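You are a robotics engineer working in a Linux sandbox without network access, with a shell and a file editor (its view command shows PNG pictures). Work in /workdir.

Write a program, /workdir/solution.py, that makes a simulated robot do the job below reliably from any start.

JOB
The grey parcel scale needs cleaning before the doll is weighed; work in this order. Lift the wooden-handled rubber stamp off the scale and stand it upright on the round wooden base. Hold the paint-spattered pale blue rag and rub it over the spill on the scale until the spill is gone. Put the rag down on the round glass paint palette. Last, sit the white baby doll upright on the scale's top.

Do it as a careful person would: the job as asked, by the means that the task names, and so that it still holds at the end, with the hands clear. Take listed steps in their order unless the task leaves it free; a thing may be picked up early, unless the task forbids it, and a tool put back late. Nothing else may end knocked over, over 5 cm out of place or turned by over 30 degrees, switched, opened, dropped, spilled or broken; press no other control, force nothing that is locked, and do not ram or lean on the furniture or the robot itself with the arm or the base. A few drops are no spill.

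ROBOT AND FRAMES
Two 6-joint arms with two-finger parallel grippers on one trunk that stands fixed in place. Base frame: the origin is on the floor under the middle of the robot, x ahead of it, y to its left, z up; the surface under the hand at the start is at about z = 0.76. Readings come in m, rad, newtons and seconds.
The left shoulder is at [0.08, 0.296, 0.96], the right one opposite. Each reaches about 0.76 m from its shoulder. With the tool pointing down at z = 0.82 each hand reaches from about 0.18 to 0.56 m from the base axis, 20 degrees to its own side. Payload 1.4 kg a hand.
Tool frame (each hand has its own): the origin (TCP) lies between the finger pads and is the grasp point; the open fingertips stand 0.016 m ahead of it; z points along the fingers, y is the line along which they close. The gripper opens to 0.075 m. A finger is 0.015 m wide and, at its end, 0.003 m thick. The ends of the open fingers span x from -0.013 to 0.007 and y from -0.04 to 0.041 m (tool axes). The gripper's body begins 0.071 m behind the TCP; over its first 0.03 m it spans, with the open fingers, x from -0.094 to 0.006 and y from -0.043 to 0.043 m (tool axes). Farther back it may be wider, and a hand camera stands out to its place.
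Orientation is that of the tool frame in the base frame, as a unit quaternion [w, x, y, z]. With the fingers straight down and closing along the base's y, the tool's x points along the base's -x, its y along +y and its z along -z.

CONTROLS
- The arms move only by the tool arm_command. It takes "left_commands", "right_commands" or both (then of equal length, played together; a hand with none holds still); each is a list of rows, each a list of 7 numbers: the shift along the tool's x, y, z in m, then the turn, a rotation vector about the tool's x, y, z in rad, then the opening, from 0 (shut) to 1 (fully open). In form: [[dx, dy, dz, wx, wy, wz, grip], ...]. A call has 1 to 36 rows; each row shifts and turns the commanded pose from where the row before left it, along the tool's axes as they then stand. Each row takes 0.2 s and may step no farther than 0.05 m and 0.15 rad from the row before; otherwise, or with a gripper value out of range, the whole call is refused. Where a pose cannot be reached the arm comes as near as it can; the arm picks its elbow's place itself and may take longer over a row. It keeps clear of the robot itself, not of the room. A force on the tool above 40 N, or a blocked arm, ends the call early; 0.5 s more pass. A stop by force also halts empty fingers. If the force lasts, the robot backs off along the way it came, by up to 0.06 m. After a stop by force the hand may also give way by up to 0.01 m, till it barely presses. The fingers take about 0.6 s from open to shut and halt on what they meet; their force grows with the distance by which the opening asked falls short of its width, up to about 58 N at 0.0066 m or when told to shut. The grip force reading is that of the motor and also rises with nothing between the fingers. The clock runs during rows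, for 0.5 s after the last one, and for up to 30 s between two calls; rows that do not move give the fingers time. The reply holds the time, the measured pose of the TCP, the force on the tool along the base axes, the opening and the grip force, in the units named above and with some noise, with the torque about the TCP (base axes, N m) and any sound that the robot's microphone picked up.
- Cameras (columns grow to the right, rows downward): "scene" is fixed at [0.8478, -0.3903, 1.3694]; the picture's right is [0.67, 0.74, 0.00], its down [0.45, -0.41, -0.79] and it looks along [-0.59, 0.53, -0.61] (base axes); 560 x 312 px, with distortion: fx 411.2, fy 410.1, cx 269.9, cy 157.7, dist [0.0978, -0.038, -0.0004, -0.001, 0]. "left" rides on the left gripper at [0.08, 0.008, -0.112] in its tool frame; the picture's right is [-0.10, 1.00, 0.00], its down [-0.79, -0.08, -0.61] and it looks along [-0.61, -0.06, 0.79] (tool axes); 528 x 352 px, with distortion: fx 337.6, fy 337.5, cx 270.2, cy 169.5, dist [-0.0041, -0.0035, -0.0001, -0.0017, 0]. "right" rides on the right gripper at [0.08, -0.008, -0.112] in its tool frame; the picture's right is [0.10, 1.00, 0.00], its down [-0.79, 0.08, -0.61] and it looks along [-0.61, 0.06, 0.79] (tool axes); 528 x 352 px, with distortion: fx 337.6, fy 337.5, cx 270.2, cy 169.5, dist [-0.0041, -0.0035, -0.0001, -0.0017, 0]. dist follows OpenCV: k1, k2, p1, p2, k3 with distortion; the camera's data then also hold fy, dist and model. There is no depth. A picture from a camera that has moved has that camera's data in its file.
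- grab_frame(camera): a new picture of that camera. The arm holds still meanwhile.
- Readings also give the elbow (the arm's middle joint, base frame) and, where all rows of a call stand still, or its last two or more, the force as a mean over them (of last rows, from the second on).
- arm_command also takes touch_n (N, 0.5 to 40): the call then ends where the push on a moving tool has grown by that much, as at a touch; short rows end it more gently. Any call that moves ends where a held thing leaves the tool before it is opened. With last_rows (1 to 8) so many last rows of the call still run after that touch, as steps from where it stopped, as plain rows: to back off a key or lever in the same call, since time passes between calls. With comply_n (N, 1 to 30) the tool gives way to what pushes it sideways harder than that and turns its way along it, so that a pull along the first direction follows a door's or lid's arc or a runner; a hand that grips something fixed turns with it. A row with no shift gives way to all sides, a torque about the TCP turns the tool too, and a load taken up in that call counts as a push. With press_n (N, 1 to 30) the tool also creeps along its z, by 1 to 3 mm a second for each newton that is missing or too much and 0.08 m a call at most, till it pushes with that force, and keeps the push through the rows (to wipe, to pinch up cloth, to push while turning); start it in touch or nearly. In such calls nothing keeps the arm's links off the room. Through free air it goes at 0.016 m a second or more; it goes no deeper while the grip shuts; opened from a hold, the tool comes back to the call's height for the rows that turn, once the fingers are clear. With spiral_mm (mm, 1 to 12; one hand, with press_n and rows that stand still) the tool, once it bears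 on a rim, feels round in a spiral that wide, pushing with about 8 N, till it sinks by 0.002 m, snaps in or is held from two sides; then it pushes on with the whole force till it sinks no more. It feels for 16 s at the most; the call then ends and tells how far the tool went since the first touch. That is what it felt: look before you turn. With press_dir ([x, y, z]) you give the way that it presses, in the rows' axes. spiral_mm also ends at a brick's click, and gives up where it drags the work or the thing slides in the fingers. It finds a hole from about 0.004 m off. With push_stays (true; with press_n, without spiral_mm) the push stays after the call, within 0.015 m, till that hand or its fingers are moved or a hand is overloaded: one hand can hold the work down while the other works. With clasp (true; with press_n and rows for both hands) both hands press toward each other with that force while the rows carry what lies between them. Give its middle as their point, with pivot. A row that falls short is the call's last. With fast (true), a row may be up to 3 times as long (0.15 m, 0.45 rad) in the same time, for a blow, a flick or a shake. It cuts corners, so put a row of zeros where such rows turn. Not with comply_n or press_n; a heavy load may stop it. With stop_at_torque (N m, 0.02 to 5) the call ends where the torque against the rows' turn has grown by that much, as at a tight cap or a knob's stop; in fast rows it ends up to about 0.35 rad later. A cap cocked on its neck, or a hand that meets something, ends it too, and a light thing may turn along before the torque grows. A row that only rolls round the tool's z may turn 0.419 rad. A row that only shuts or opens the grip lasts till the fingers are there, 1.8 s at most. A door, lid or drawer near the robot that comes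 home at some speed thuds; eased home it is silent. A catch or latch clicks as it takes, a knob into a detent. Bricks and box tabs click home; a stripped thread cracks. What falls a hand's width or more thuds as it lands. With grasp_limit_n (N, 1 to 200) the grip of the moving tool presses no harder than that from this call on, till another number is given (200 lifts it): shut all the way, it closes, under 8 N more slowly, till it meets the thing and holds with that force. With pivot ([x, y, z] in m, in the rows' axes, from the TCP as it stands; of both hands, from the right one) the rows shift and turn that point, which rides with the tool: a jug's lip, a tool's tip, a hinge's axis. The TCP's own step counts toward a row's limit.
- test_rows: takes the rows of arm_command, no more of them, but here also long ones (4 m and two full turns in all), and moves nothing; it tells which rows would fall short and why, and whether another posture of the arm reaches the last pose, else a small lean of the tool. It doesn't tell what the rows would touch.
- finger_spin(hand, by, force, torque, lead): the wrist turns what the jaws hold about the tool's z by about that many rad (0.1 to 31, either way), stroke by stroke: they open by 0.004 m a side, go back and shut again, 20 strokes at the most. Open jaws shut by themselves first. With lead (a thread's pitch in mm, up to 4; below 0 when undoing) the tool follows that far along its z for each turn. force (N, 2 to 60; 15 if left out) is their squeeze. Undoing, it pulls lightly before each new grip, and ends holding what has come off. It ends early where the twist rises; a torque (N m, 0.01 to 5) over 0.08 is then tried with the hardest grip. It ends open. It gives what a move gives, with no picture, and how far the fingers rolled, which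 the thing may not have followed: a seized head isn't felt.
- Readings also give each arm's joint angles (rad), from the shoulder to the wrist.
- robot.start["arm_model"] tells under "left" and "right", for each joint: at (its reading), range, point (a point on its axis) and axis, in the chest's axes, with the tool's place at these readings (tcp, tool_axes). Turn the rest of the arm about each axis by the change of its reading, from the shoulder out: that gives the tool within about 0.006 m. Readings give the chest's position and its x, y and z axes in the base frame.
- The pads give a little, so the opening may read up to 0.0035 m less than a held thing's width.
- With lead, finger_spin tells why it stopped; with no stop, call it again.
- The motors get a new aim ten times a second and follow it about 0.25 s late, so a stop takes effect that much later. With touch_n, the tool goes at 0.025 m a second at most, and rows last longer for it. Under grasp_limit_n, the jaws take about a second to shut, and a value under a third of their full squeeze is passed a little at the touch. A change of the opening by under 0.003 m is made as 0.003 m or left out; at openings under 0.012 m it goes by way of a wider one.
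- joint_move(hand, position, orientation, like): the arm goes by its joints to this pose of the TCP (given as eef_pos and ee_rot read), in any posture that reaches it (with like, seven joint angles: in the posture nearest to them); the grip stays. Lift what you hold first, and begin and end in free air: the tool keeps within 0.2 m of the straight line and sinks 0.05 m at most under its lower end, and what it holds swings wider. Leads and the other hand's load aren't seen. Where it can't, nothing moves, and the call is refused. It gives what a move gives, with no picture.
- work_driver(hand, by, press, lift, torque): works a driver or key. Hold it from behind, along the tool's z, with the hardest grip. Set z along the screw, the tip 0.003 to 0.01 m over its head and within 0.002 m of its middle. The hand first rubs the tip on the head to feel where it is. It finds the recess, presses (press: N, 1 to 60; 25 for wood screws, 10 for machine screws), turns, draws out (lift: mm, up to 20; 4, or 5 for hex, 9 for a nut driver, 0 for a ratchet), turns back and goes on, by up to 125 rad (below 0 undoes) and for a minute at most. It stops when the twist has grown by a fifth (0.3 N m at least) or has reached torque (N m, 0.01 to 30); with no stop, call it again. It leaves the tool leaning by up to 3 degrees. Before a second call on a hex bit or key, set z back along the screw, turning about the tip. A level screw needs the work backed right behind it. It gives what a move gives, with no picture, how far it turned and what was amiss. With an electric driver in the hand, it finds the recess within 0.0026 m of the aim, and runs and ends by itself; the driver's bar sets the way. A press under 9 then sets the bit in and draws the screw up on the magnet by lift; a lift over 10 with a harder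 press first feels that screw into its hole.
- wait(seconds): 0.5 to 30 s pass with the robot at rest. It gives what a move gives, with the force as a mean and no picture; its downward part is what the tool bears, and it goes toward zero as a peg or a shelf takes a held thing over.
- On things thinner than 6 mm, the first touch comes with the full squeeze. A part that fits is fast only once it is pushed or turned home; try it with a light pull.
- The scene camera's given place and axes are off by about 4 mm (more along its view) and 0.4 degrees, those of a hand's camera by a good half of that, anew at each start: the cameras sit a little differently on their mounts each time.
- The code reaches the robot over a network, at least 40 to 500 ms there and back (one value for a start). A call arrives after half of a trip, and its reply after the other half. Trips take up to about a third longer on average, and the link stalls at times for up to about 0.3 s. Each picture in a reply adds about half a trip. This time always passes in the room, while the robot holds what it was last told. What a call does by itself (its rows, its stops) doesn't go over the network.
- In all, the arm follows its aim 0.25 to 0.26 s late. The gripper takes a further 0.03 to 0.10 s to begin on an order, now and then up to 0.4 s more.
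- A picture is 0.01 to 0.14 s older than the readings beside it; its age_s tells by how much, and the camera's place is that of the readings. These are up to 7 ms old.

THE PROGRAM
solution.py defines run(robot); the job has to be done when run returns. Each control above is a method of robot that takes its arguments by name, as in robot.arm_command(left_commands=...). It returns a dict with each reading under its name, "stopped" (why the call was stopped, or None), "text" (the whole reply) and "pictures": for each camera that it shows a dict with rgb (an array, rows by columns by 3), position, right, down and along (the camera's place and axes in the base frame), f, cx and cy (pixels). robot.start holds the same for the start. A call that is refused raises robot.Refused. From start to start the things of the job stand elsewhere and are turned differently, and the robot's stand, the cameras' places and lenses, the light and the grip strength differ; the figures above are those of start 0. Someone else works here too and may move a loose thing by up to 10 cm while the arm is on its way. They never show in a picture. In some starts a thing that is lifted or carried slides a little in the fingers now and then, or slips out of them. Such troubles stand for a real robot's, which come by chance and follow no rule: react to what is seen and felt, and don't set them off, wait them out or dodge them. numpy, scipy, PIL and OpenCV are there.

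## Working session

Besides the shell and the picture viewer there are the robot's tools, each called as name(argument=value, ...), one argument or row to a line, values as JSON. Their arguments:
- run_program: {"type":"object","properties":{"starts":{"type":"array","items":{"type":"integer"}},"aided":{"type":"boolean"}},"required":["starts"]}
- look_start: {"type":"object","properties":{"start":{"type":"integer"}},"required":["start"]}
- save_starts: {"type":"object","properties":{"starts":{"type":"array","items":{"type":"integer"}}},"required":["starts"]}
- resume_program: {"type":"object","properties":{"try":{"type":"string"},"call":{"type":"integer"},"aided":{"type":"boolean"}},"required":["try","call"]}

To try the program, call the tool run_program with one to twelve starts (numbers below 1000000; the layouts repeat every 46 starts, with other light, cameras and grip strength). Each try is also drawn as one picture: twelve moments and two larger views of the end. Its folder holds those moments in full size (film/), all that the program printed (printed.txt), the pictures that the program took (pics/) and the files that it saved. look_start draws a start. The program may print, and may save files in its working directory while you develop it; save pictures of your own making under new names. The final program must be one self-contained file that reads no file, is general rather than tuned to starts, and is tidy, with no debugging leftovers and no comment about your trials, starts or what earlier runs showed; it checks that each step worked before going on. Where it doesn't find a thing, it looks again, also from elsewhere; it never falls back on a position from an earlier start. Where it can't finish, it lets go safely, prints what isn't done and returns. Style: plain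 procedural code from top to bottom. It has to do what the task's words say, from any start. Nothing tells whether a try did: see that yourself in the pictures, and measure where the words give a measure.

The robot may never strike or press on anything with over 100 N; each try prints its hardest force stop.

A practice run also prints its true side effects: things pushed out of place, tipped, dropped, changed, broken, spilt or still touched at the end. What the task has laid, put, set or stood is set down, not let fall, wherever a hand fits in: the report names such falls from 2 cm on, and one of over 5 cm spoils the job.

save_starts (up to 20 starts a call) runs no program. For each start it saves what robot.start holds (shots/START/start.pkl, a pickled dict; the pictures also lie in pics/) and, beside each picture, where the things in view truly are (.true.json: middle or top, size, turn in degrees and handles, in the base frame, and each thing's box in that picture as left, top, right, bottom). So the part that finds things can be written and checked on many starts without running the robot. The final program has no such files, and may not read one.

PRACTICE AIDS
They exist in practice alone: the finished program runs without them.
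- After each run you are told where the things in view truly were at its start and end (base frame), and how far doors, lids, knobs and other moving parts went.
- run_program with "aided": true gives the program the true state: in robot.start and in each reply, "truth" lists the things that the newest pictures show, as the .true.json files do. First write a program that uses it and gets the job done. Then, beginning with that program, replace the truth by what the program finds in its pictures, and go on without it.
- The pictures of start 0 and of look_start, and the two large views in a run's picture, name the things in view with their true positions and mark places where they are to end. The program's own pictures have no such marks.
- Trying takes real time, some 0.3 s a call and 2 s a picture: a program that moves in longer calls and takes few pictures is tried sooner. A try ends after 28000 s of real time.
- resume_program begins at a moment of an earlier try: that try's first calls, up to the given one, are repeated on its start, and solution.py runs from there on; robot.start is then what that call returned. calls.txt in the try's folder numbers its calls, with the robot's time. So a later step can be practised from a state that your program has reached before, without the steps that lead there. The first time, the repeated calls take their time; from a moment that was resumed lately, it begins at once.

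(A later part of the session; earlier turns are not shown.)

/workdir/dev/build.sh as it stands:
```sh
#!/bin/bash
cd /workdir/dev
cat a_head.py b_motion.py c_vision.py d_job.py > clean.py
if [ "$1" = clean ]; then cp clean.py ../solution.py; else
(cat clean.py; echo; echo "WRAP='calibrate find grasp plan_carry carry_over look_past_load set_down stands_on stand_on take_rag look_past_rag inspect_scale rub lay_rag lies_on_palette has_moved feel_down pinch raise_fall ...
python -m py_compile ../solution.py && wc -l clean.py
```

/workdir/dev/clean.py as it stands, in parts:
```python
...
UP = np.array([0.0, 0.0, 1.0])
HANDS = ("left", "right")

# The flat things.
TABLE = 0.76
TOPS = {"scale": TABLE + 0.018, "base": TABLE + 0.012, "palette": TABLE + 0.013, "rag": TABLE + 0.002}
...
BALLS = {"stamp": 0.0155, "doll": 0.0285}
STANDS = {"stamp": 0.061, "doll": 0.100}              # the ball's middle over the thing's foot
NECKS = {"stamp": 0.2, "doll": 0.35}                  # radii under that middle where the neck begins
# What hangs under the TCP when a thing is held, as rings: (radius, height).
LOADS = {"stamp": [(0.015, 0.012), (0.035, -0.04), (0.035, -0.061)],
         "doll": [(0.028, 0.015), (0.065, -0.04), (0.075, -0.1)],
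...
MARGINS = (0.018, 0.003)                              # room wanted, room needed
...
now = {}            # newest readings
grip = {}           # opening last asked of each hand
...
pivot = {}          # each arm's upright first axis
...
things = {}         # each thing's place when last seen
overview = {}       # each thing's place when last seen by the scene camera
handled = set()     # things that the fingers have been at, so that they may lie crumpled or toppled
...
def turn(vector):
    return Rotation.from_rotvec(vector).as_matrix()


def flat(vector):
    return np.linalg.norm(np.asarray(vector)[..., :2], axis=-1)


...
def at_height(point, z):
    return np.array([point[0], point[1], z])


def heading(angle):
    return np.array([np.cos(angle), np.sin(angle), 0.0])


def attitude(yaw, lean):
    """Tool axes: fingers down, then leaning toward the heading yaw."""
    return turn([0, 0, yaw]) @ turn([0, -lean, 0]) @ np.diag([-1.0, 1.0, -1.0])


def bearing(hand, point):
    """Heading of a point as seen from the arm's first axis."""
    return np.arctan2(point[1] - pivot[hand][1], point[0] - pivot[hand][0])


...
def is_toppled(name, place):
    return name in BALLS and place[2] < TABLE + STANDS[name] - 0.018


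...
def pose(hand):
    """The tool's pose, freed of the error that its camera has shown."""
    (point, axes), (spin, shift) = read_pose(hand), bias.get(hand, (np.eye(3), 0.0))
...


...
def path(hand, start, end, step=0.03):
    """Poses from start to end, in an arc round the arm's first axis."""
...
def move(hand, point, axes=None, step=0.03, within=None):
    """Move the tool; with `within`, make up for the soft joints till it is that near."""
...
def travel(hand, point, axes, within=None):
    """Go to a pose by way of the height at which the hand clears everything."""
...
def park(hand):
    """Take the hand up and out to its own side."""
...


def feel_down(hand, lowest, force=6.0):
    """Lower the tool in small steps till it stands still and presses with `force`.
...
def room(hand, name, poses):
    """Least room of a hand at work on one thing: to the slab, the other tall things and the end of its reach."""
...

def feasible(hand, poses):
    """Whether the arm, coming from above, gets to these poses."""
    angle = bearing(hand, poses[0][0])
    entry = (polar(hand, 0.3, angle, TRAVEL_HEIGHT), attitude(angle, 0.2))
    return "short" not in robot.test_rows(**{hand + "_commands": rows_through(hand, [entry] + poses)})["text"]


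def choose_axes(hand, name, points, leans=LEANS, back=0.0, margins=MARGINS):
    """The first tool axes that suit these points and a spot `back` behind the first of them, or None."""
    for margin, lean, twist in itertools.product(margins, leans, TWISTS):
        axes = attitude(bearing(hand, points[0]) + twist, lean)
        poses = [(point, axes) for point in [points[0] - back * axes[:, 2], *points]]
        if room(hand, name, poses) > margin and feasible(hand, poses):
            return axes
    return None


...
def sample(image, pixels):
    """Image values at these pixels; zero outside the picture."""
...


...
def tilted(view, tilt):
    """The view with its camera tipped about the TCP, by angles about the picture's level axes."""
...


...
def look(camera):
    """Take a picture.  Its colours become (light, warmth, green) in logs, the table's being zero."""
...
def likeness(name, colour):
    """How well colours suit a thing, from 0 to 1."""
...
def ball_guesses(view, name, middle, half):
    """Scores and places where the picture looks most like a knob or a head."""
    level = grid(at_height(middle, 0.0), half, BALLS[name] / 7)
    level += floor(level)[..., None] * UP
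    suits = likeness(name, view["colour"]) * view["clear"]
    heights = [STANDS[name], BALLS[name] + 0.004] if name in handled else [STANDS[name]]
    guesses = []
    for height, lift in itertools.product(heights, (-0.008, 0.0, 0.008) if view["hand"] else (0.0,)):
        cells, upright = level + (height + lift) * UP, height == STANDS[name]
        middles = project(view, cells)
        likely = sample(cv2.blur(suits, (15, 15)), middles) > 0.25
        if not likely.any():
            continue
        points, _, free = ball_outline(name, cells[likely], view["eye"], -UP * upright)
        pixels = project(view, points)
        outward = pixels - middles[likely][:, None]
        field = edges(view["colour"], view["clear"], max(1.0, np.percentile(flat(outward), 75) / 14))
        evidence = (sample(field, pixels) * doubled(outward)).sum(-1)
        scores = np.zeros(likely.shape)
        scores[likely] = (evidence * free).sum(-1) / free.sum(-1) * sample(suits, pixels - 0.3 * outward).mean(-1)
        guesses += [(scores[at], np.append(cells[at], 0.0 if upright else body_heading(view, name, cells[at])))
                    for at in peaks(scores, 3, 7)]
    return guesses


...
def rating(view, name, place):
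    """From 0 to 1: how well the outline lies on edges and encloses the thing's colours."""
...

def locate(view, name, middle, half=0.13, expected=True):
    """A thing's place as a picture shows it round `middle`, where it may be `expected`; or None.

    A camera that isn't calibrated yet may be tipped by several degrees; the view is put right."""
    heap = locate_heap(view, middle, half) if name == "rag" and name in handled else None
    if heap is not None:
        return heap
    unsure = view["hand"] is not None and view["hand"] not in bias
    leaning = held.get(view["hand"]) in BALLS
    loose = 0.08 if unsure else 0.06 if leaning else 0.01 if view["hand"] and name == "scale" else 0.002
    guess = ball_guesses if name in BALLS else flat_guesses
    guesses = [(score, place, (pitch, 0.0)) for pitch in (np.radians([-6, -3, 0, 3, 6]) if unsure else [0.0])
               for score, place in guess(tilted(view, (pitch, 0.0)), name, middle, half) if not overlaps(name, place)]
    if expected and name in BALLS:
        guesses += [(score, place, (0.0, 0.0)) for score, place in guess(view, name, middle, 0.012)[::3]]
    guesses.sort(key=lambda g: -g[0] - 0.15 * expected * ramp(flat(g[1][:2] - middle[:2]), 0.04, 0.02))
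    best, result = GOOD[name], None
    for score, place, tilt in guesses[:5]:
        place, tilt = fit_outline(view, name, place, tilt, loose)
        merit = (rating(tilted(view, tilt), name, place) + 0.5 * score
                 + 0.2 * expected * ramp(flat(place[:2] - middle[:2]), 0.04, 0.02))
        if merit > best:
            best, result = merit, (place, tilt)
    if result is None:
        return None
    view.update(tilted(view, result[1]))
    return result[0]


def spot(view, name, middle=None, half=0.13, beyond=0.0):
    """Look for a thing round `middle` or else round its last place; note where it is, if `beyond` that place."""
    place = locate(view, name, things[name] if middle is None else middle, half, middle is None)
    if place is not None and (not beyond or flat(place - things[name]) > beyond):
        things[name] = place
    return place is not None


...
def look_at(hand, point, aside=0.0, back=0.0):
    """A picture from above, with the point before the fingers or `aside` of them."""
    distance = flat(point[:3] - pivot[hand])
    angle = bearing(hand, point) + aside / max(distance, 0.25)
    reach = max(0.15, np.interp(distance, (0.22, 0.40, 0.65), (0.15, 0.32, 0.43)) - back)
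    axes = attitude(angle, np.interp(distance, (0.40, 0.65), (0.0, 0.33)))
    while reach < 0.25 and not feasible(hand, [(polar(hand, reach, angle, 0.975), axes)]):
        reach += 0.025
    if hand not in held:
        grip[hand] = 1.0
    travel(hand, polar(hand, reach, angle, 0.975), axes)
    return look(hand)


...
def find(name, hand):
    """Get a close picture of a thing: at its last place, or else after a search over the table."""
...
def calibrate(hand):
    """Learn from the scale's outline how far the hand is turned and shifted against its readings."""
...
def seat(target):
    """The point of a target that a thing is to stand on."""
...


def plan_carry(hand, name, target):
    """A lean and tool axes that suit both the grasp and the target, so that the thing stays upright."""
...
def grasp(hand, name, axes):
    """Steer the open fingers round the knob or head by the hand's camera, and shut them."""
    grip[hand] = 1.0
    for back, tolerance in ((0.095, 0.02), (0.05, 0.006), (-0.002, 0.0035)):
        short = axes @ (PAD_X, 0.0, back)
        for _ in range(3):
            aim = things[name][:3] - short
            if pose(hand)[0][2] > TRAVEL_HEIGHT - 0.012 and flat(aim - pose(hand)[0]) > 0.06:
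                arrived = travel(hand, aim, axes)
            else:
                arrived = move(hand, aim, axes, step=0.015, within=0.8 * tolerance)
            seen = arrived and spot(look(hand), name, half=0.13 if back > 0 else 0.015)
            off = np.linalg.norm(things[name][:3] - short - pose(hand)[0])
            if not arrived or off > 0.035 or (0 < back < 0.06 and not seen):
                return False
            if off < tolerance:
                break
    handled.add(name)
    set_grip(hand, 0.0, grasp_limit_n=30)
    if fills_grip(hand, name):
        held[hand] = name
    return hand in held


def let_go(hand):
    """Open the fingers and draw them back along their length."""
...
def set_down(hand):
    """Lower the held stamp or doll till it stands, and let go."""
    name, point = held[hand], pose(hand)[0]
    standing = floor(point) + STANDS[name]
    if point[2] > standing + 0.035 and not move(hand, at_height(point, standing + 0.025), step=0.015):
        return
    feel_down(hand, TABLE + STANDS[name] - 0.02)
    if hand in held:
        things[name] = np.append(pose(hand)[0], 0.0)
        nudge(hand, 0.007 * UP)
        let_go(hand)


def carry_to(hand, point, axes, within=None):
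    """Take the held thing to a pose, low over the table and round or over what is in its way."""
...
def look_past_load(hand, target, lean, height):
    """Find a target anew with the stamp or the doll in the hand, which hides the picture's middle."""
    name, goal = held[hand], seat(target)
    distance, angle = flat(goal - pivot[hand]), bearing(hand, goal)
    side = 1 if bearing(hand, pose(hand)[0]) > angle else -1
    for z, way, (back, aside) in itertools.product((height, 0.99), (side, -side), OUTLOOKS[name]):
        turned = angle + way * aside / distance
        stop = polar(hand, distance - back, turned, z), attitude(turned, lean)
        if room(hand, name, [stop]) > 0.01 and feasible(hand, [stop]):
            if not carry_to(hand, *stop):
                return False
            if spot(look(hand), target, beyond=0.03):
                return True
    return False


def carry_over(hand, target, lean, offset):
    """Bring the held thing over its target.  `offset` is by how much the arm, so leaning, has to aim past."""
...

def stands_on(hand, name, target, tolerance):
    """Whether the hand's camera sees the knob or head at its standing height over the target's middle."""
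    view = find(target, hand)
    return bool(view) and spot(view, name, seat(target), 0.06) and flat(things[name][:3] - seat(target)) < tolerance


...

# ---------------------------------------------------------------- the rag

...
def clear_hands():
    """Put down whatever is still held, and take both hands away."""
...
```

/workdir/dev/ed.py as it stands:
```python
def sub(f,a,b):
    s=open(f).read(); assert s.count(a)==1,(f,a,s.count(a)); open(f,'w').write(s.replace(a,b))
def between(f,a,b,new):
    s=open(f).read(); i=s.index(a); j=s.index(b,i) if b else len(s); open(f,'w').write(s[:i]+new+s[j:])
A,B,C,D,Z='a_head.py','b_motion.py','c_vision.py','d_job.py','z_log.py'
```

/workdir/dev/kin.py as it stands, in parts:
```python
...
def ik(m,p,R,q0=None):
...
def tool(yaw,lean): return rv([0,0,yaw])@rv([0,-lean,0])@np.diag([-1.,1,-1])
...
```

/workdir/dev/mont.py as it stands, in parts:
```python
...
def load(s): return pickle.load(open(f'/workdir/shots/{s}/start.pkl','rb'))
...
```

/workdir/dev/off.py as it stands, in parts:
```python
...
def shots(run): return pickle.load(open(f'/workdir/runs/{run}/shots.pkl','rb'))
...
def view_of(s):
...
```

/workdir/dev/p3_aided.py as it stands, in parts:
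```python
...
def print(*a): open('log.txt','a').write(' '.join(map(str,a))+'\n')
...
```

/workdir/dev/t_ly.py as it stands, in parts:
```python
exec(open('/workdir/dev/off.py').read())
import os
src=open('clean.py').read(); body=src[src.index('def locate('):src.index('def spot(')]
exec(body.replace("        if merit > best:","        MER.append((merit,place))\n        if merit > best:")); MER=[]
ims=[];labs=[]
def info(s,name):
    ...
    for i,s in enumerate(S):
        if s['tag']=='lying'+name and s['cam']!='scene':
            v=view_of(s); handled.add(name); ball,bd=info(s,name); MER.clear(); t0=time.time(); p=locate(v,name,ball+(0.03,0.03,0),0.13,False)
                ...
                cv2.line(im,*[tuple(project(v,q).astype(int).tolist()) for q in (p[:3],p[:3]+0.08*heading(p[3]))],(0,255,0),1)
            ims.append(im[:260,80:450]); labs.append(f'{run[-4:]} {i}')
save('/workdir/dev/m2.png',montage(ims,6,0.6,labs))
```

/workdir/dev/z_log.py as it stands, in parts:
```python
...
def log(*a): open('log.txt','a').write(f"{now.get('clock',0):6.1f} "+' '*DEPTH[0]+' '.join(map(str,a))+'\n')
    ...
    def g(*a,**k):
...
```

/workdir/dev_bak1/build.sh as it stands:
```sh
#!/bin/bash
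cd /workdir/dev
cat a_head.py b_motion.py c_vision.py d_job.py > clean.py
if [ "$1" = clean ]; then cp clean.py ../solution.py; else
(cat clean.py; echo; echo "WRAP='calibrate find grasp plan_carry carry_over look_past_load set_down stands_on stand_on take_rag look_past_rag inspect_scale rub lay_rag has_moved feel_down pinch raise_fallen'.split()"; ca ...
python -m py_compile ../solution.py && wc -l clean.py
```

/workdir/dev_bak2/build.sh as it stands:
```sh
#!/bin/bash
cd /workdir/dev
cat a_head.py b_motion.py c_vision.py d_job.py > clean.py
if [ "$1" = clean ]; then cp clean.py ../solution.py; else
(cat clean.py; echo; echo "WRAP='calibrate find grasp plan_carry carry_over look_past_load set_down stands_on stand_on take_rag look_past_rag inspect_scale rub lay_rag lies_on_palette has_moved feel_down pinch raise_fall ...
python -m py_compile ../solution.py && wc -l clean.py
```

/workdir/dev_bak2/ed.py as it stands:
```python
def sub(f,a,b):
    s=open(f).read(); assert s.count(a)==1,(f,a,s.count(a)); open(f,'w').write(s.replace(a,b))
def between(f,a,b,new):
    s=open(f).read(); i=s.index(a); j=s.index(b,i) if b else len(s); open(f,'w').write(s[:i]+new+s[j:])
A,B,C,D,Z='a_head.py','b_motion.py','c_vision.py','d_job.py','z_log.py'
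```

resume_program(
  try="015_start2303",
  call=122,
  aided=true,
)

```text
start 2303: the program ran to its end; ended at 212 s after 61 calls; force stops 0; side effects: doll tipped; stamp tipped; picture: runs/020_start2303/film.png
truly, at the start (base frame, m): rubber stamp middle [0.346, 0.081, 0.817], turned 130.0 degrees; display base top [0.458, -0.197, 0.771], turned 18.0 degrees; paint rag middle [0.253, 0.308, 0.761], its own corners [[0.143, 0.401, 0.761], [0.158, 0.204, 0.761], [0.356, 0.218, 0.761], [0.341, 0.415, 0.761]], 100% lying open; glass lid palette middle [0.502, 0.33, 0.768], turned -99.0 degrees; baby doll middle [0.303, -0.243, 0.795], turned 2.0 degrees; parcel scale pan top [0.298, 0.07, 0.778], turned -90.0 degrees; doll head middle [0.303, -0.241, 0.86], turned to -0.0 degrees (shut 0.0, open 90.0); doll left arm middle [0.268, -0.226, 0.805], turned to -0.0 degrees (shut 0.0, open 60.0); doll right arm middle [0.337, -0.224, 0.805], turned to -0.0 degrees (shut 0.0, open 60.0); parcel scale middle [0.28, 0.07, 0.769], turned -90.0 degrees; silicone finger cap middle [0.448, 0.457, 0.767], turned 161.0 degrees; doll left leg middle [0.276, -0.213, 0.771], turned to -0.0 degrees (shut 0.0, open 80.0); doll right leg middle [0.327, -0.211, 0.771], turned to -0.0 degrees (shut 0.0, open 80.0); glue trimming middle [0.602, 0.138, 0.761], its own corners [[0.588, 0.15, 0.761], [0.603, 0.132, 0.761], [0.614, 0.13, 0.761], [0.616, 0.137, 0.761]], 100% lying open; silicone finger cap middle [0.5, 0.473, 0.767], turned -137.0 degrees; moss bag middle [0.529, 0.04, 0.77]
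truly, at the end (base frame, m): rubber stamp middle [0.447, -0.016, 0.776], turned 117.0 degrees; display base top [0.458, -0.197, 0.771], turned 18.0 degrees; paint rag middle [0.253, 0.308, 0.761], its own corners [[0.143, 0.401, 0.761], [0.158, 0.204, 0.761], [0.356, 0.218, 0.761], [0.341, 0.415, 0.761]], 100% lying open; glass lid palette middle [0.502, 0.33, 0.768], turned -99.0 degrees; baby doll middle [0.41, 0.104, 0.796], turned 146.0 degrees; parcel scale pan top [0.298, 0.07, 0.778], turned -90.0 degrees; silicone finger cap middle [0.448, 0.457, 0.767], turned 161.0 degrees; silicone finger cap middle [0.5, 0.473, 0.767], turned -137.0 degrees; silicone finger cap middle [0.53, 0.551, 0.767], turned -161.0 degrees; display base middle [0.458, -0.197, 0.766], turned 18.0 degrees; doll head middle [0.432, 0.164, 0.788], turned to -0.2 degrees (shut 0.0, open 90.0); glue gun trigger middle [0.563, 0.599, 0.777], turned to -0.0 degrees (shut 0.0, open 17.0); doll right arm middle [0.416, 0.117, 0.833], turned to 0.0 degrees (shut 0.0, open 60.0); loaded glue stick middle [0.533, 0.686, 0.777], slid to 0.0 (shut 0.0, open 0.11); glue gun switch middle [0.573, 0.644, 0.795], slid to 0.008 (shut 0.0, open 0.008); hot glue gun middle [0.579, 0.592, 0.777], turned -30.0 degrees
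truly, parts that move: doll head turns from 0 (shut) to 90 (open) degrees: -0 at the start, -0.2 to -0 on the way, -0.2 at the end; doll left arm turns from 0 (shut) to 60 (open) degrees: -0 at the start, -0 to -0 on the way, -0 at the end; doll right arm turns from 0 (shut) to 60 (open) degrees: -0 at the start, -0 to -0 on the way, 0 at the end; doll left leg turns from 0 (shut) to 80 (open) degrees: -0 at the start, -0 to -0 on the way, 0 at the end; doll right leg turns from 0 (shut) to 80 (open) degrees: -0 at the start, -0 to -0 on the way, 0 at the end; glue gun trigger turns from 0 (shut) to 17 (open) degrees: -0 at the start, -0 to -0 on the way, -0 at the end; loaded glue stick slides from 0 (shut) to 110 (open) mm: 0 at the start, 0 to 0 on the way, 0 at the end; glue gun switch slides from 0 (shut) to 8 (open) mm: 8 at the start, 8 to 8 on the way, 8 at the end
```

```bash
cd /workdir/runs/; cut -c1-230 019*/log.txt | tail -n +9 | grep -v spot;  cut -c1-230 020*/log.txt | tail -n +9 | grep -v spot
```

```text
 190.4 < calibrate True bias [-0.9  4.4  2.5] [0.007, -0.016, -0.003]
 190.4 plan doll [0.391, -0.178, 0.795] h 1.602036160225165 yaw 1.6020361602251647 b 0.3424496678957778 lean 0
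 190.4 > grasp right doll <(3, 3)>
 206.2  MOVED baby doll [ 0.387 -0.114  0.787] -> [ 0.392 -0.116  0.786] -1.0 83
 209.0  MOVED baby doll [ 0.392 -0.116  0.786] -> [ 0.395 -0.119  0.787] -2.0 84
 218.1 < grasp True tcp [0.393, -0.186, 0.794] op 0.0549 20.4 Fz 0.0 rubber stamp:[0.498, -0.117, 0.799] tilt 0 baby doll:[0.395, -0.118, 0.786] tilt 84
 218.1 truth (array([ 0.384, -0.181,  0.795]), array([ 0.395, -0.118,  0.786]), 84) mine [0.392, -0.185, 0.792, 1.745]
 218.1 SHUT 0.0549 20.4
 226.0 STOP right doll None ['stopped in row 18 (right hand): the held thing left the tool; the commanded pose is now the measured one'] [0.395, -0.186, 0.901] 0.0275
 228.3 UP 0 (array([ 0.384, -0.182,  0.86 ]), array([ 0.385, -0.183,  0.795]), 0) 0.0207 0.6 [0.395, -0.186, 0.902]
 237.6 UP 1 (array([ 0.383, -0.182,  0.86 ]), array([ 0.385, -0.183,  0.795]), 0) 0.0 16.5 [0.4, -0.183, 0.915]
 244.0 FINAL (array([ 0.383, -0.182,  0.86 ]), array([ 0.385, -0.183,  0.795]), 0)
 250.0 END
 137.5 < calibrate True bias [ 0.1 -0.9 -3.7] [0.003, 0.002, -0.007]
 137.5 infeasible
 137.5 plan stamp [0.464, -0.009, 0.785] h -2.718738727456853 yaw 0.42285392613294026 b 0.6176691492277622 lean 0.3
 137.5 > grasp right stamp <(3, 3)>
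 145.5  MOVED baby doll [0.411 0.1   0.797] -> [0.41  0.104 0.796] 146.0 98
 152.8 < grasp True tcp [0.466, -0.007, 0.782] op 0.0305 5.9 Fz 0.8 rubber stamp:[0.444, -0.018, 0.776] tilt 89 baby doll:[0.41, 0.104, 0.796] tilt 98
 152.8 truth (array([ 0.464, -0.008,  0.776]), array([ 0.444, -0.018,  0.776]), 89) mine [0.466, -0.005, 0.785, 3.578]
 152.8 SHUT 0.0305 5.9
 158.6 UP 0 (array([ 0.462, -0.01 ,  0.84 ]), array([ 0.442, -0.019,  0.84 ]), 90) 0.0305 6.1 [0.464, -0.009, 0.848]
 170.1 UP 1 (array([ 0.464, -0.008,  0.849]), array([ 0.444, -0.018,  0.846]), 83) 0.0305 6.2 [0.466, -0.007, 0.855]
 180.9 > set_down right
 182.4  > feel_down right 0.801
 202.4  < feel_down False tcp [0.467, -0.005, 0.801] op 0.0305 5.2 Fz -0.1
 203.8  MOVED rubber stamp [ 0.446 -0.017  0.79 ] -> [ 0.447 -0.016  0.776] 117.0 89
 206.3 < set_down None tcp [0.448, -0.018, 0.866] op 0.0747 0.1 Fz -1.7 rubber stamp:[0.447, -0.016, 0.776] tilt 89 baby doll:[0.41, 0.104, 0.796] tilt 98
 206.3 FINAL (array([ 0.467, -0.006,  0.776]), array([ 0.447, -0.016,  0.776]), 89)
 211.9 END
```

```bash
cd /workdir/runs/; ls | sed 's/_.*//' | uniq -c | tr '\n' ';'; echo; grep -l "left the tool" */calls.txt */log.txt */printed.txt 2>/dev/null; grep -H "STOP" */log.txt | cut -c1-220 | head -40; head -n 5 014*929/calls.txt
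```

```text
      1 002;      1 003;      1 004;      1 005;      2 006;      2 007;      6 008;     12 009;      2 010;     10 011;      6 012;     10 013;     12 014;      6 015;      1 016;      1 017;      1 018;      1 019;      1 020;
013_start470/log.txt
019_start2307/log.txt
013_start470/log.txt: 268.6   STOP right doll None ['stopped in row 4 (right hand): the held thing left the tool; the commanded pose is now the measured one'] [0.316, -0.295, 0.9] 0.0
017_start2307/log.txt: 246.4 STOP right doll None [] [0.403, -0.185, 0.9] 0.0
018_start2303/log.txt: 175.9 STOP right stamp None [] [0.461, -0.006, 0.851] 0.0
019_start2307/log.txt: 226.0 STOP right doll None ['stopped in row 18 (right hand): the held thing left the tool; the commanded pose is now the measured one'] [0.395, -0.186, 0.901] 0.0275
1 2.9 s arm_command
2 6.8 s arm_command
3 7.1 s grab_frame
4 12.7 s arm_command
5 13.0 s grab_frame
```

```bash
cd /workdir; python - <<'E'
import pickle,numpy as np
s=pickle.load(open('shots/0/start.pkl','rb')) if __import__('os').path.exists('shots/0/start.pkl') else None
import glob
if s is None: s=pickle.load(open(glob.glob('shots/*/start.pkl')[0],'rb'))
for k,v in s['arm_model']['right'].items(): print(k,v)
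E
ls dev; grep -l "def ik" dev/*.py
```

```text
at [0.81908, 0.39584, 0.0, 1.33256, 1.40691, 1.56329, 0.81647]
range [[-2.58309, 3.01942], [-1.53589, 2.05949], [0.0, 0.0], [0.03491, 3.05433], [-1.53589, 1.53589], [0.03491, 3.10669], [-2.05949, 2.05949]]
point [[0.06, -0.3, -0.0409], [0.0736, -0.2854, 0.0], [0.0736, -0.2854, 0.0], [0.1431, -0.211, 0.2436], [0.3148, -0.0274, 0.2644], [0.3421, 0.0018, 0.1906], [0.3151, -0.0267, 0.1551]]
axis [[0.0, 0.0, 1.0], [-0.7306, 0.6828, 0.0], [0.0, 0.0, 0.0], [-0.7306, 0.6828, 0.0], [-0.7306, 0.6828, 0.0], [-0.6828, -0.7306, -0.0063], [-0.0011, 0.0097, -1.0]]
slides [False, False, False, False, False, False, False]
tcp [0.2709, -0.0255, 0.0242]
tool_axes [[-1.0, -0.0028, 0.0011], [-0.0028, 1.0, 0.0098], [-0.0011, 0.0097, -1.0]]
a_head.py
b_motion.py
bias.pkl
build.sh
c_vision.py
clean.py
d_job.py
data.py
ed.py
f_drop2.py
f_dropdata.py
f_sw.py
feat.pkl
geo.py
gt.pkl
gt.py
gtall.py
kin.py
lib0.py
m1.png
m2.png
mont.py
off.py
p1_motion.py
p2_vision.py
p3_aided.py
pick.py
q1_motion.py
show.py
stats.py
t_cal.py
t_circ.py
t_col.py
t_det.py
t_err.py
t_feat.py
t_gr.py
t_head.py
t_heap.py
t_lean.py
t_ly.py
t_over.py
t_place.py
t_size.py
t_spill.py
t_vis.py
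v_ball.py
v_end.py
v_fit.py
v_heap.py
v_lay.py
v_ly.py
z_log.py
dev/kin.py
```

```bash
cd /workdir/dev; cat kin.py
```

```text
import numpy as np
from scipy.spatial.transform import Rotation as Rot
from mont import load
def rv(v): return Rot.from_rotvec(v).as_matrix()
def fk(m,q,chest=np.array([0,0,0.96])):
    R=np.eye(3); t=np.zeros(3); pts=[];axs=[]
    for a,p,ax,qq in zip(m['at'],m['point'],m['axis'],q):
        p=np.array(p);ax=np.array(ax)
        pts.append(R@p+t+chest);axs.append(R@ax)
        n=np.linalg.norm(ax)
        if n<.5: continue
        r=rv(ax/n*(qq-a))
        t=t+R@(p-r@p);R=R@r
    return R@np.array(m['tcp'])+t+chest,R@np.array(m['tool_axes']).T,np.array(pts),np.array(axs)
def ik(m,p,R,q0=None):
    q=np.array(m['at'] if q0 is None else q0,float); lo,hi=np.array(m['range']).T
    for i in range(60):
        P,Q,pts,axs=fk(m,q)
        e=np.r_[p-P,0.2*Rot.from_matrix(R@Q.T).as_rotvec()]
        if np.linalg.norm(e)<2e-4: break
        J=np.c_[np.cross(axs,P-pts),0.2*axs].T
        dq=J.T@np.linalg.solve(J@J.T+1e-4*np.eye(6),e)
        q=np.clip(q+dq*min(1,0.4/np.abs(dq).max()),lo,hi)
    return q,np.linalg.norm(e)
def tool(yaw,lean): return rv([0,0,yaw])@rv([0,-lean,0])@np.diag([-1.,1,-1])
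if __name__=='__main__':
    m=load(0)['arm_model']['right']
    for z in (0.775,0.84,0.88,0.95,1.05,1.15):
        for lean in (-30,-20,-10,0,10,20,30,40,50):
            ok=[r for r in np.arange(0.08,0.8,0.01) if ik(m,np.array([0.06+r,-0.3,z]),tool(0,np.radians(lean)))[1]<1e-3]
            print(z,lean,(round(ok[0],2),round(ok[-1],2)) if ok else None,end=' | ')
        print()
```

```bash
cd /workdir/dev; cat > t_kin2.py <<'E'
from kin import *
m=load(0)['arm_model']['right']
def ok(r,z,R):
    best=1
    for q0 in ([0,0.8,0,1.3,1.0,1.57,0],):
        q,e=ik(m,np.array([0.06+r,-0.3,z]),R,q0); best=min(best,e)
    return best<1.5e-3
print('grasp: range of lean toward the foot (deg) at z=.785')
for r in (0.25,0.35,0.42,0.48,0.54,0.6):
    row=[]
    for phi in (0,30,60,90,120,150,180):
        h=np.radians(phi); g=[]
        for a in range(-50,51,10):
            if ok(r,0.785,tool(h,np.radians(a))) or ok(r,0.785,tool(h-np.pi,-np.radians(a))): g.append(a)
        row.append(f"{phi}:{(g[0],g[-1]) if g else None}")
    print(r,*row)
print('final: yaws feasible')
for r in (0.25,0.35,0.42,0.48,0.54,0.6):
    for a in (-55,-45,45,55):
        print(r,a,[y for y in range(0,181,15) if ok(r,0.84,tool(np.radians(y),np.radians(a)))])
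E
time python t_kin2.py
```

```text
grasp: range of lean toward the foot (deg) at z=.785
0.25 0:(-50, 40) 30:(-50, 50) 60:(-50, 50) 90:(-50, 50) 120:(-50, 50) 150:(-50, 50) 180:(-40, 50)
0.35 0:(-30, 50) 30:(-30, 50) 60:(-40, 50) 90:(-50, 50) 120:(-50, 40) 150:(-50, 30) 180:(-50, 30)
0.42 0:(-10, 50) 30:(-10, 50) 60:(-30, 50) 90:(-50, 50) 120:(-50, 30) 150:(-50, 10) 180:(-50, 10)
0.48 0:(0, 50) 30:(0, 50) 60:(-10, 50) 90:(-50, 50) 120:(-50, 10) 150:(-50, 0) 180:(-50, 0)
0.54 0:(20, 50) 30:(20, 50) 60:(0, 50) 90:None 120:(-50, 0) 150:(-50, -20) 180:(-50, -20)
0.6 0:(30, 50) 30:(30, 50) 60:(30, 50) 90:None 120:(-50, -30) 150:(-50, -30) 180:(-50, -30)
final: yaws feasible
0.25 -55 [60, 75, 90, 105, 120, 135]
0.25 -45 [30, 45, 60, 75, 90, 105, 120, 135]
0.25 45 [0, 15, 30, 45, 60, 75, 90]
0.25 55 [15, 30, 45, 60, 75]
0.35 -55 [75, 90, 105, 120]
0.35 -45 [75, 90, 105, 120]
0.35 45 [0, 15, 30, 45, 60, 75, 90]
0.35 55 [0, 15, 30, 45, 60, 75]
0.42 -55 [90, 105, 120]
0.42 -45 [90, 105, 120]
0.42 45 [0, 15, 30, 45, 60, 75, 90]
0.42 55 [0, 15, 30, 45, 60, 75, 90]
0.48 -55 [105, 120]
0.48 -45 [90, 105, 120]
0.48 45 [0, 15, 30, 45, 60, 75, 90]
0.48 55 [0, 15, 30, 45, 60, 75]
0.54 -55 [105, 120]
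0.54 -45 [105, 120]
0.54 45 [0, 15, 30, 45, 60, 75]
0.54 55 [0, 15, 30, 45, 60, 75]
0.6 -55 []
0.6 -45 []
0.6 45 [0, 15, 30, 45]
0.6 55 [0, 15, 30, 45, 60]
real	0m8.637s
user	0m8.713s
sys	0m0.051s
```

```bash
cd /workdir/dev; cat > t_up.py <<'E'
exec(open('/workdir/dev/off.py').read())
import os,re
src=open('clean.py').read(); body=src[src.index('def locate('):src.index('def spot(')]
exec(body.replace("        if merit > best:","        MER.append((merit,place))\n        if merit > best:")); MER=[]
for run in sorted(glob.glob('/workdir/runs/01[34]*')):
    S=shots(os.path.basename(run)); L=open(run+'/log.txt').read().split('\n'); out=[]
    for l in L:
        m=re.search(r'spot (stamp|doll) #(\d+) right \[(.*?)\]',l)
        if not m: continue
        name,i=m.group(1),int(m.group(2)); s=S[i]
        if 'grasp' in s['tag']: continue
        p0=np.array(eval('['+m.group(3)+']'))
        v=view_of(s); handled.add(name); MER.clear(); p=locate(v,name,p0+(0.02,-0.02,0,0),0.13,False)
        up=max([m for m,q in MER if not is_toppled(name,q)],default=0); ly=max([m for m,q in MER if is_toppled(name,q)],default=0)
        out.append(f"{name[0]}{i} {up:.2f}/{ly:.2f}"+('!' if ly>up-0.05 else ''))
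    print(run[-12:],*out,sep=' | ',flush=True)
E
time python t_up.py
```

```text
013_start104 | d4 1.06/0.66 | s6 1.34/0.89 | s14 1.24/0.89 | d28 1.02/0.66 | d36 0.98/0.00
013_start151 | d4 0.81/0.45 | s6 1.22/0.83 | s7 1.36/0.00 | s14 1.37/0.99 | d28 0.88/0.45 | d37 1.05/0.00
013_start198 | d4 0.86/0.53 | s6 1.34/0.00 | s7 1.30/0.91 | s14 1.34/0.94 | d28 0.93/0.52 | d35 0.87/0.61
013_start245 | d4 0.91/0.00 | s6 1.32/0.00 | s7 1.32/0.00 | s13 1.32/0.00 | s15 1.30/0.90 | s21 1.36/0.99 | d35 0.88/0.40 | d43 1.07/0.00
013_start292 | d4 0.94/0.00 | s6 1.35/0.00 | s7 1.36/0.00 | s14 1.35/0.89 | d28 0.87/0.44 | d36 0.98/0.00
013_start339 | d4 0.90/0.74 | s6 1.37/0.00 | s7 1.38/0.92 | s14 1.30/0.79 | d28 0.95/0.77 | d35 0.98/0.51
013_start386 | d4 0.88/0.65 | s6 1.36/0.00 | s7 1.35/0.00 | s14 1.36/0.99 | d28 0.89/0.56 | d38 0.96/0.00
013_start433 | d6 0.97/0.50 | s8 1.35/0.92 | s15 1.36/0.00 | d29 0.98/0.52 | d39 1.09/0.00
013_start470 | d4 0.86/0.75 | s8 1.36/0.00 | s9 1.39/0.78 | s15 1.39/0.99 | d33 0.82/0.71 | d41 0.82/0.67 | d48 0.98/0.43
/013_start57 | d4 1.06/0.59 | s6 1.37/0.00 | s7 1.37/0.92 | s13 1.35/0.98 | d27 1.04/0.52 | d34 0.99/0.43
14_start1208 | d4 1.03/0.67 | s6 1.33/0.00 | s13 1.27/0.56 | d27 1.00/0.64 | d34 0.96/0.00
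14_start1301 | d4 0.85/0.32 | s6 1.32/0.89 | s7 1.38/0.75 | s14 1.38/1.02 | d30 0.87/0.57 | d37 1.05/0.00
014_start506 | d4 1.06/0.68 | s6 1.30/0.72 | s7 1.37/0.78 | s13 1.33/1.00 | d27 1.05/0.67 | d33 1.06/0.50
014_start553 | d4 1.10/0.65 | s6 1.36/0.92 | s7 1.35/0.91 | s14 1.37/1.06 | d28 1.10/0.59 | d35 1.01/0.00
014_start600 | d4 0.90/0.43 | s6 1.33/0.00 | s12 1.27/0.85 | d26 0.94/0.00 | d33 0.86/0.00
014_start647 | d4 0.83/0.70 | s6 1.35/0.92 | s7 1.39/0.91 | s13 1.33/1.02 | d27 0.89/0.64 | d34 1.01/0.50
014_start694 | d4 0.92/0.47 | s6 1.37/0.81 | s7 1.36/0.00 | s15 1.39/0.95 | d29 0.95/0.00 | d37 1.05/0.65
014_start741 | d4 1.07/0.00 | s6 1.36/0.80 | s13 1.23/0.66 | d27 1.03/0.46 | d34 1.08/0.00
014_start788 | d4 0.83/0.67 | s6 1.30/0.00 | s14 1.34/0.85 | d28 0.80/0.67 | d35 1.02/0.00
014_start835 | d4 0.87/0.75 | s6 1.33/0.75 | s7 1.34/0.64 | s14 1.39/0.95 | d28 0.88/0.76 | d34 0.99/0.00
014_start882 | d4 0.92/0.31 | s6 1.36/0.00 | s7 1.39/0.70 | s14 1.29/0.91 | d28 0.92/0.00 | d36 0.85/0.45
014_start929 | d5 0.98/0.73 | s8 1.32/0.75 | s9 1.34/0.00 | s16 1.30/0.84 | d31 0.92/0.71 | d38 0.88/0.00
real	1m17.441s
user	1m13.781s
sys	0m4.302s
```

```bash
cd /workdir/dev; python t_ly.py 015 doll
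```

```text
doll 2300 25 ([74.0, 46.0, -11.0], 'dir', -174) merit 0.33 other 0.88 0.9s
doll 2300 26 None merit 0.35 other 0.68 0.8s
doll 2300 27 None merit 0.00 other 0.27 0.8s
doll 2303 35 ([-4.0, 134.0, 13.0], 'dir', 61) merit 0.00 other 0.72 0.7s
doll 2303 36 None merit 0.00 other 0.58 0.7s
doll 2303 37 None merit 0.00 other 0.70 0.7s
doll 2305 45 None merit 0.00 other 0.70 0.8s
doll 2305 46 None merit 0.00 other 0.71 0.7s
doll 2305 47 None merit 0.00 other 0.51 0.7s
doll 2307 39 ([9.0, -11.0, -3.0], 'dir', -7) merit 1.02 other 0.43 0.7s
doll 2307 40 None merit 0.71 other 0.37 0.6s
doll 2307 41 ([12.0, -7.0, -10.0], 'dir', -12) merit 0.88 other 0.48 0.7s
doll 2310 55 ([9.0, 12.0, -9.0], 'dir', -5) merit 0.80 other 0.70 0.7s
doll 2310 56 None merit 0.00 other 0.64 0.7s
doll 2310 57 ([9.0, 19.0, -10.0], 'dir', -10) merit 0.73 other 0.68 0.7s
```

View /workdir/dev/m2.png

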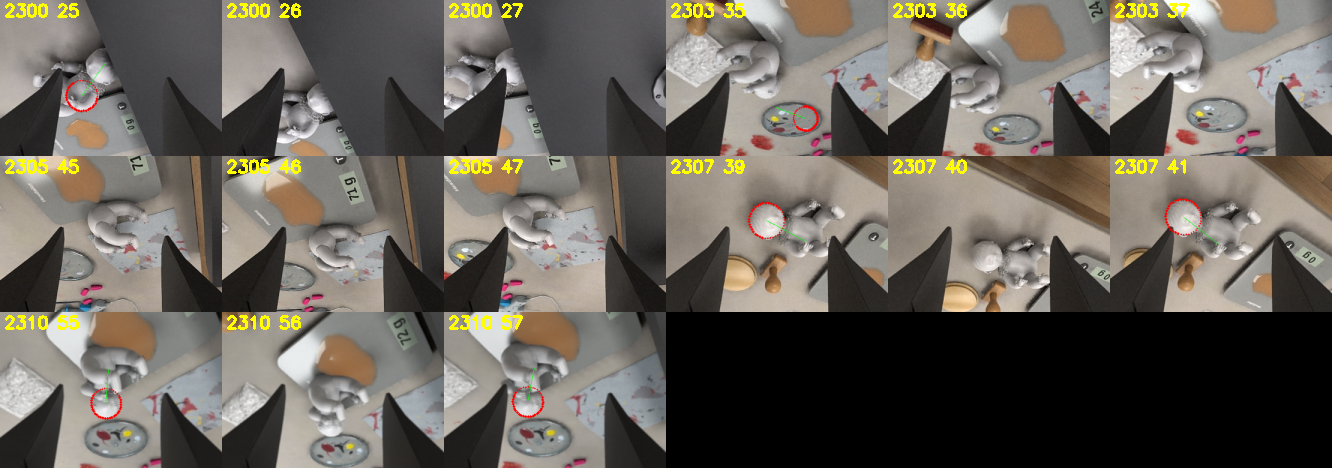

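```bash
cd /workdir/dev; sed -e "s/s\['cam'\]!='scene'/s['cam']=='scene'/" -e "s/0.13,False/0.2,False/" -e "s/im\[:260,80:450\]/im[20:280,100:470]/" -e "s/ims,6,0.6/ims,3,1.1/" t_ly.py > t_ly2.py; python t_ly2.py 015 doll,stamp
```

```text
doll 2300 28 ([7.0, -8.0, -3.0], 'dir', -24) merit 1.15 other 1.02 0.4s
doll 2303 38 ([5.0, -3.0, 4.0], 'dir', 6) merit 1.07 other 0.79 0.4s
doll 2305 48 ([-2.0, -8.0, 3.0], 'dir', -28) merit 0.99 other 0.96 0.4s
doll 2307 42 ([2.0, 6.0, -3.0], 'dir', 8) merit 0.87 other 0.61 0.4s
doll 2310 58 ([83.0, -15.0, 49.0], 'dir', 120) merit 0.00 other 0.83 0.4s
stamp 2300 15 ([12.0, -2.0, 3.0], 'dir', 2) merit 1.15 other 1.03 0.3s
stamp 2302 30 None merit 0.81 other 0.88 0.3s
stamp 2303 15 ([-136.0, 54.0, 22.0], 'dir', -79) merit 0.90 other 1.21 0.3s
stamp 2305 14 None merit 0.47 other 0.86 0.3s
```

View /workdir/dev/m2.png

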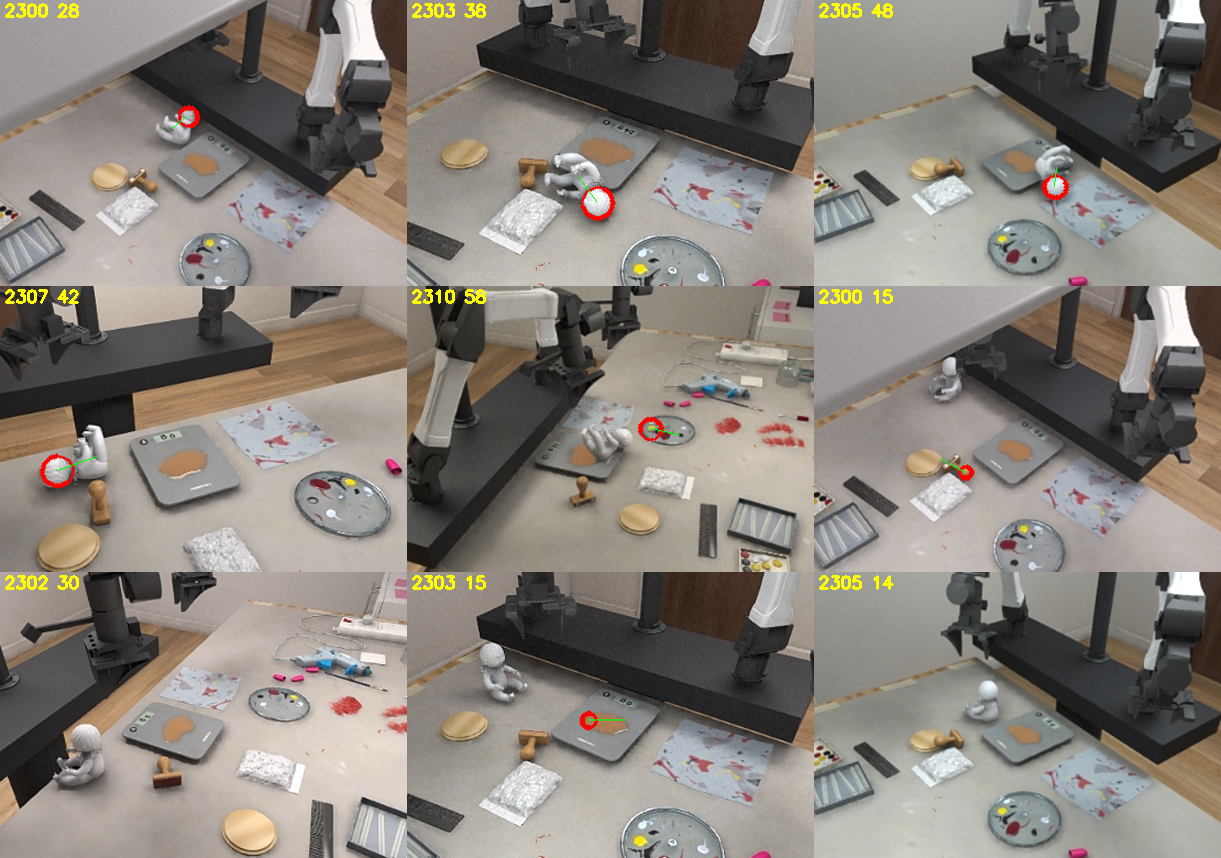

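```bash
cd /workdir/dev; python - <<'E'
exec(open('ed.py').read())
sub(A,'''NECKS = {"stamp": 0.2, "doll": 0.35}                  # radii under that middle where the neck begins
''','''NECKS = {"stamp": 0.2, "doll": 0.35}                  # radii under that middle where the neck begins
TIPS = {"stamp": 1.5, "doll": 0.55}                   # the hand's turn that rights one; the doll also swings down
''')
sub(B,'''def feasible(hand, poses):
    """Whether the arm, coming from above, gets to these poses."""
''','''def feasible(hand, poses):
    """Whether the arm, coming from above, gets to these poses."""
''')
sub(B,'''def choose_axes(hand, name, points''','''def suits(hand, name, poses, margin=MARGINS[-1]):
    return room(hand, name, poses) > margin and feasible(hand, poses)


def choose_axes(hand, name, points''')
sub(B,'''        poses = [(point, axes) for point in [points[0] - back * axes[:, 2], *points]]
        if room(hand, name, poses) > margin and feasible(hand, poses):
''','''        if suits(hand, name, [(point, axes) for point in [points[0] - back * axes[:, 2], *points]], margin):
''')
sub(C,"    suits = likeness(name","    filled = likeness(name")
sub(C,"cv2.blur(suits, (15, 15))","cv2.blur(filled, (15, 15))")
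sub(C,"* sample(suits, pixels","* sample(filled, pixels")
sub(C,'''        merit = (rating(tilted(view, tilt), name, place) + 0.5 * score
''','''        merit = (rating(tilted(view, tilt), name, place) + 0.5 * score - 0.05 * is_toppled(name, place)
''')
sub(D,'''        if room(hand, name, [stop]) > 0.01 and feasible(hand, [stop]):''','''        if suits(hand, name, [stop], 0.01):''')
sub(D,'''    grip[hand] = 1.0
    for back, tolerance in ((0.095, 0.02), (0.05, 0.006), (-0.002, 0.0035)):
''','''    grip[hand], toppled = 1.0, is_toppled(name, things[name])
    for back, tolerance in ((0.095, 0.02), (0.05, 0.006), (0.007 if toppled else -0.002, 0.0035)):
''')
sub(D,'''half=0.13 if back > 0 else 0.015)''','''half=0.13 if back > 0.01 else 0.015)''')
sub(D,'''(0 < back < 0.06 and not seen)''','''(back == 0.05 and not seen)''')
sub(D,'''grasp_limit_n=30)''','''grasp_limit_n=8 if toppled else 30)''')
sub(D,'''    feel_down(hand, TABLE + STANDS[name] - 0.02)
''','''    feel_down(hand, TABLE + BALLS[name])
''')
between(D,'def stands_on(','# ---------------------------------------------------------------- the rag','''def plan_raise(name):
    """A hand, and its axes for taking a toppled thing and for putting that on the scale; or None.

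    There the thing is to hang upright or, where no hand can do that, to lie a better way round."""
    ball, toward, goal = things[name][:3], things[name][3], seat("scale") + STANDS[name] * UP
    level = np.cross(UP, heading(toward))
    hands = sorted(HANDS, key=lambda hand: flat(ball - pivot[hand]))
    for tip, hand, lean, flip in itertools.product((TIPS[name], 0), hands, (0.3, 0.6, 0, -0.3, -0.6), (0, np.pi)):
        first = turn(-lean * level) @ attitude(toward + flip, 0.0)
        poses = [(ball - 0.09 * first[:, 2], first), (ball, first), (ball + STANDS[name] * UP, first)]
        if tip - lean > 0.95 or not suits(hand, name, poses):
            continue
        twist = np.angle(np.exp(1j * (toward + flip - bearing(hand, ball))))
        for aside in sorted((1.9, 0.9, 0.0, -0.9, -1.9), key=lambda aside: abs(aside - twist)):
            last = turn([0, 0, bearing(hand, goal) + aside - toward - flip]) @ turn(tip * level) @ first
            if (tip or np.cos(aside + flip) > 0) and suits(hand, name, [(goal + 0.04 * UP, last), (goal, last)]):
                return hand, first, last
    return None


def raise_fallen(name):
    """Take a toppled thing by its knob or head, and tip the hand so that it comes to stand on the scale."""
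    for close in (False, True):
        plan = plan_raise(name)
        if plan is None:
            return
        hand, first, last = plan
        park(OTHER[hand])
        if not close and travel(hand, things[name][:3] - 0.1 * first[:, 2], first):
            spot(look(hand), name)
    height = TOPS["scale"] + 0.03 + STANDS[name]
    if is_toppled(name, things[name]) and grasp(hand, name, first):
        if move(hand, at_height(pose(hand)[0], height), step=0.01):
            carry_to(hand, at_height(seat("scale"), height), last, within=0.01)
    if hand in held:
        set_down(hand)
    else:
        let_go(hand)
    park(hand)


def find_tall(name, hand):
    """Find the stamp or the doll.  If it has toppled, only the scene camera may see its knob or head."""
    last = things.get(name)
    if find(name, hand):
        return True
    return name in handled and spot(look("scene"), name, last, 0.2) and is_toppled(name, things[name])


def stands_on(hand, name, target, tolerance):
    """Whether the hand's camera sees the knob or head at its standing height over the target's middle."""
    view = find(target, hand)
    if not (view and spot(view, name, seat(target), 0.06)):
        return False
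    return flat(things[name][:3] - seat(target)) < tolerance and not is_toppled(name, things[name])


def stand_on(hand, name, target, tolerance):
    """Stand the stamp or the doll upright on its target."""
    for _ in range(8):
        if held or not (find(target, hand) and find_tall(name, hand)):
            return False
        if is_toppled(name, things[name]):
            raise_fallen(name)
            continue
        seen = things[name][:3]
        lean, axes = plan_carry(hand, name, target)
        if axes is None:
            return False
        if not grasp(hand, name, axes):
            let_go(hand)
            continue
        origin = pose(hand)
        offset = (origin[0] - seen) * (flat(origin[0] - seen) < 0.03)
        if not carry_over(hand, target, lean, offset) and hand in held:
            carry_to(hand, at_height(origin[0], pose(hand)[0][2]), origin[1], within=0.005)
        if hand in held:
            set_down(hand)
        if hand not in held and stands_on(hand, name, target, tolerance):
            return True
    return False


''')
sub(A,'''HANDS = ("left", "right")
''','''HANDS = ("left", "right")
OTHER = {"left": "right", "right": "left"}
''')
sub('build.sh',"raise_fallen'","raise_fallen plan_raise'")
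E
cat > f_up.py <<'E'

def info(name):
    if name=='doll': b=LAST['baby doll',False]; return np.array(LAST['doll head',False]['centre']),np.array(b['centre']),b.get('tilt')
    b=LAST['rubber stamp',False]; return np.array(b['handles'][0]),np.array(b['centre']),b.get('tilt')
def job(r):
    global robot
    robot=r; now.update(r.start)
    for hand in HANDS:
        grip[hand]=1.0; pivot[hand]=np.array([0.06,0.3*(1 if hand=='left' else -1),0.96])
    view = look("scene")
    for name in ("scale", "base", "palette", "rag"): spot(view, name, np.array([0.42, 0.05, TABLE]), 0.42)
    overview.update(things)
    calibrate('left'); park('left'); calibrate('right')
    for name in BALLS:
        try: ball,body,tilt=info(name)
        except KeyError: continue
        things[name]=np.array([*(ball+(body-ball)*0.9)[:2],TABLE+STANDS[name],0]); handled.add(name); log('START',name,info(name))
    for name,target,tol in (('stamp','base',0.025),('doll','scale',0.035)):
        if name in things and info(name)[2]>30:
            stand_on('right',name,target,tol); look('scene'); log('FINAL',name,info(name))
    clear_hands()
_run=job
E
./build.sh f_up.py
```

```text
1137 clean.py
```

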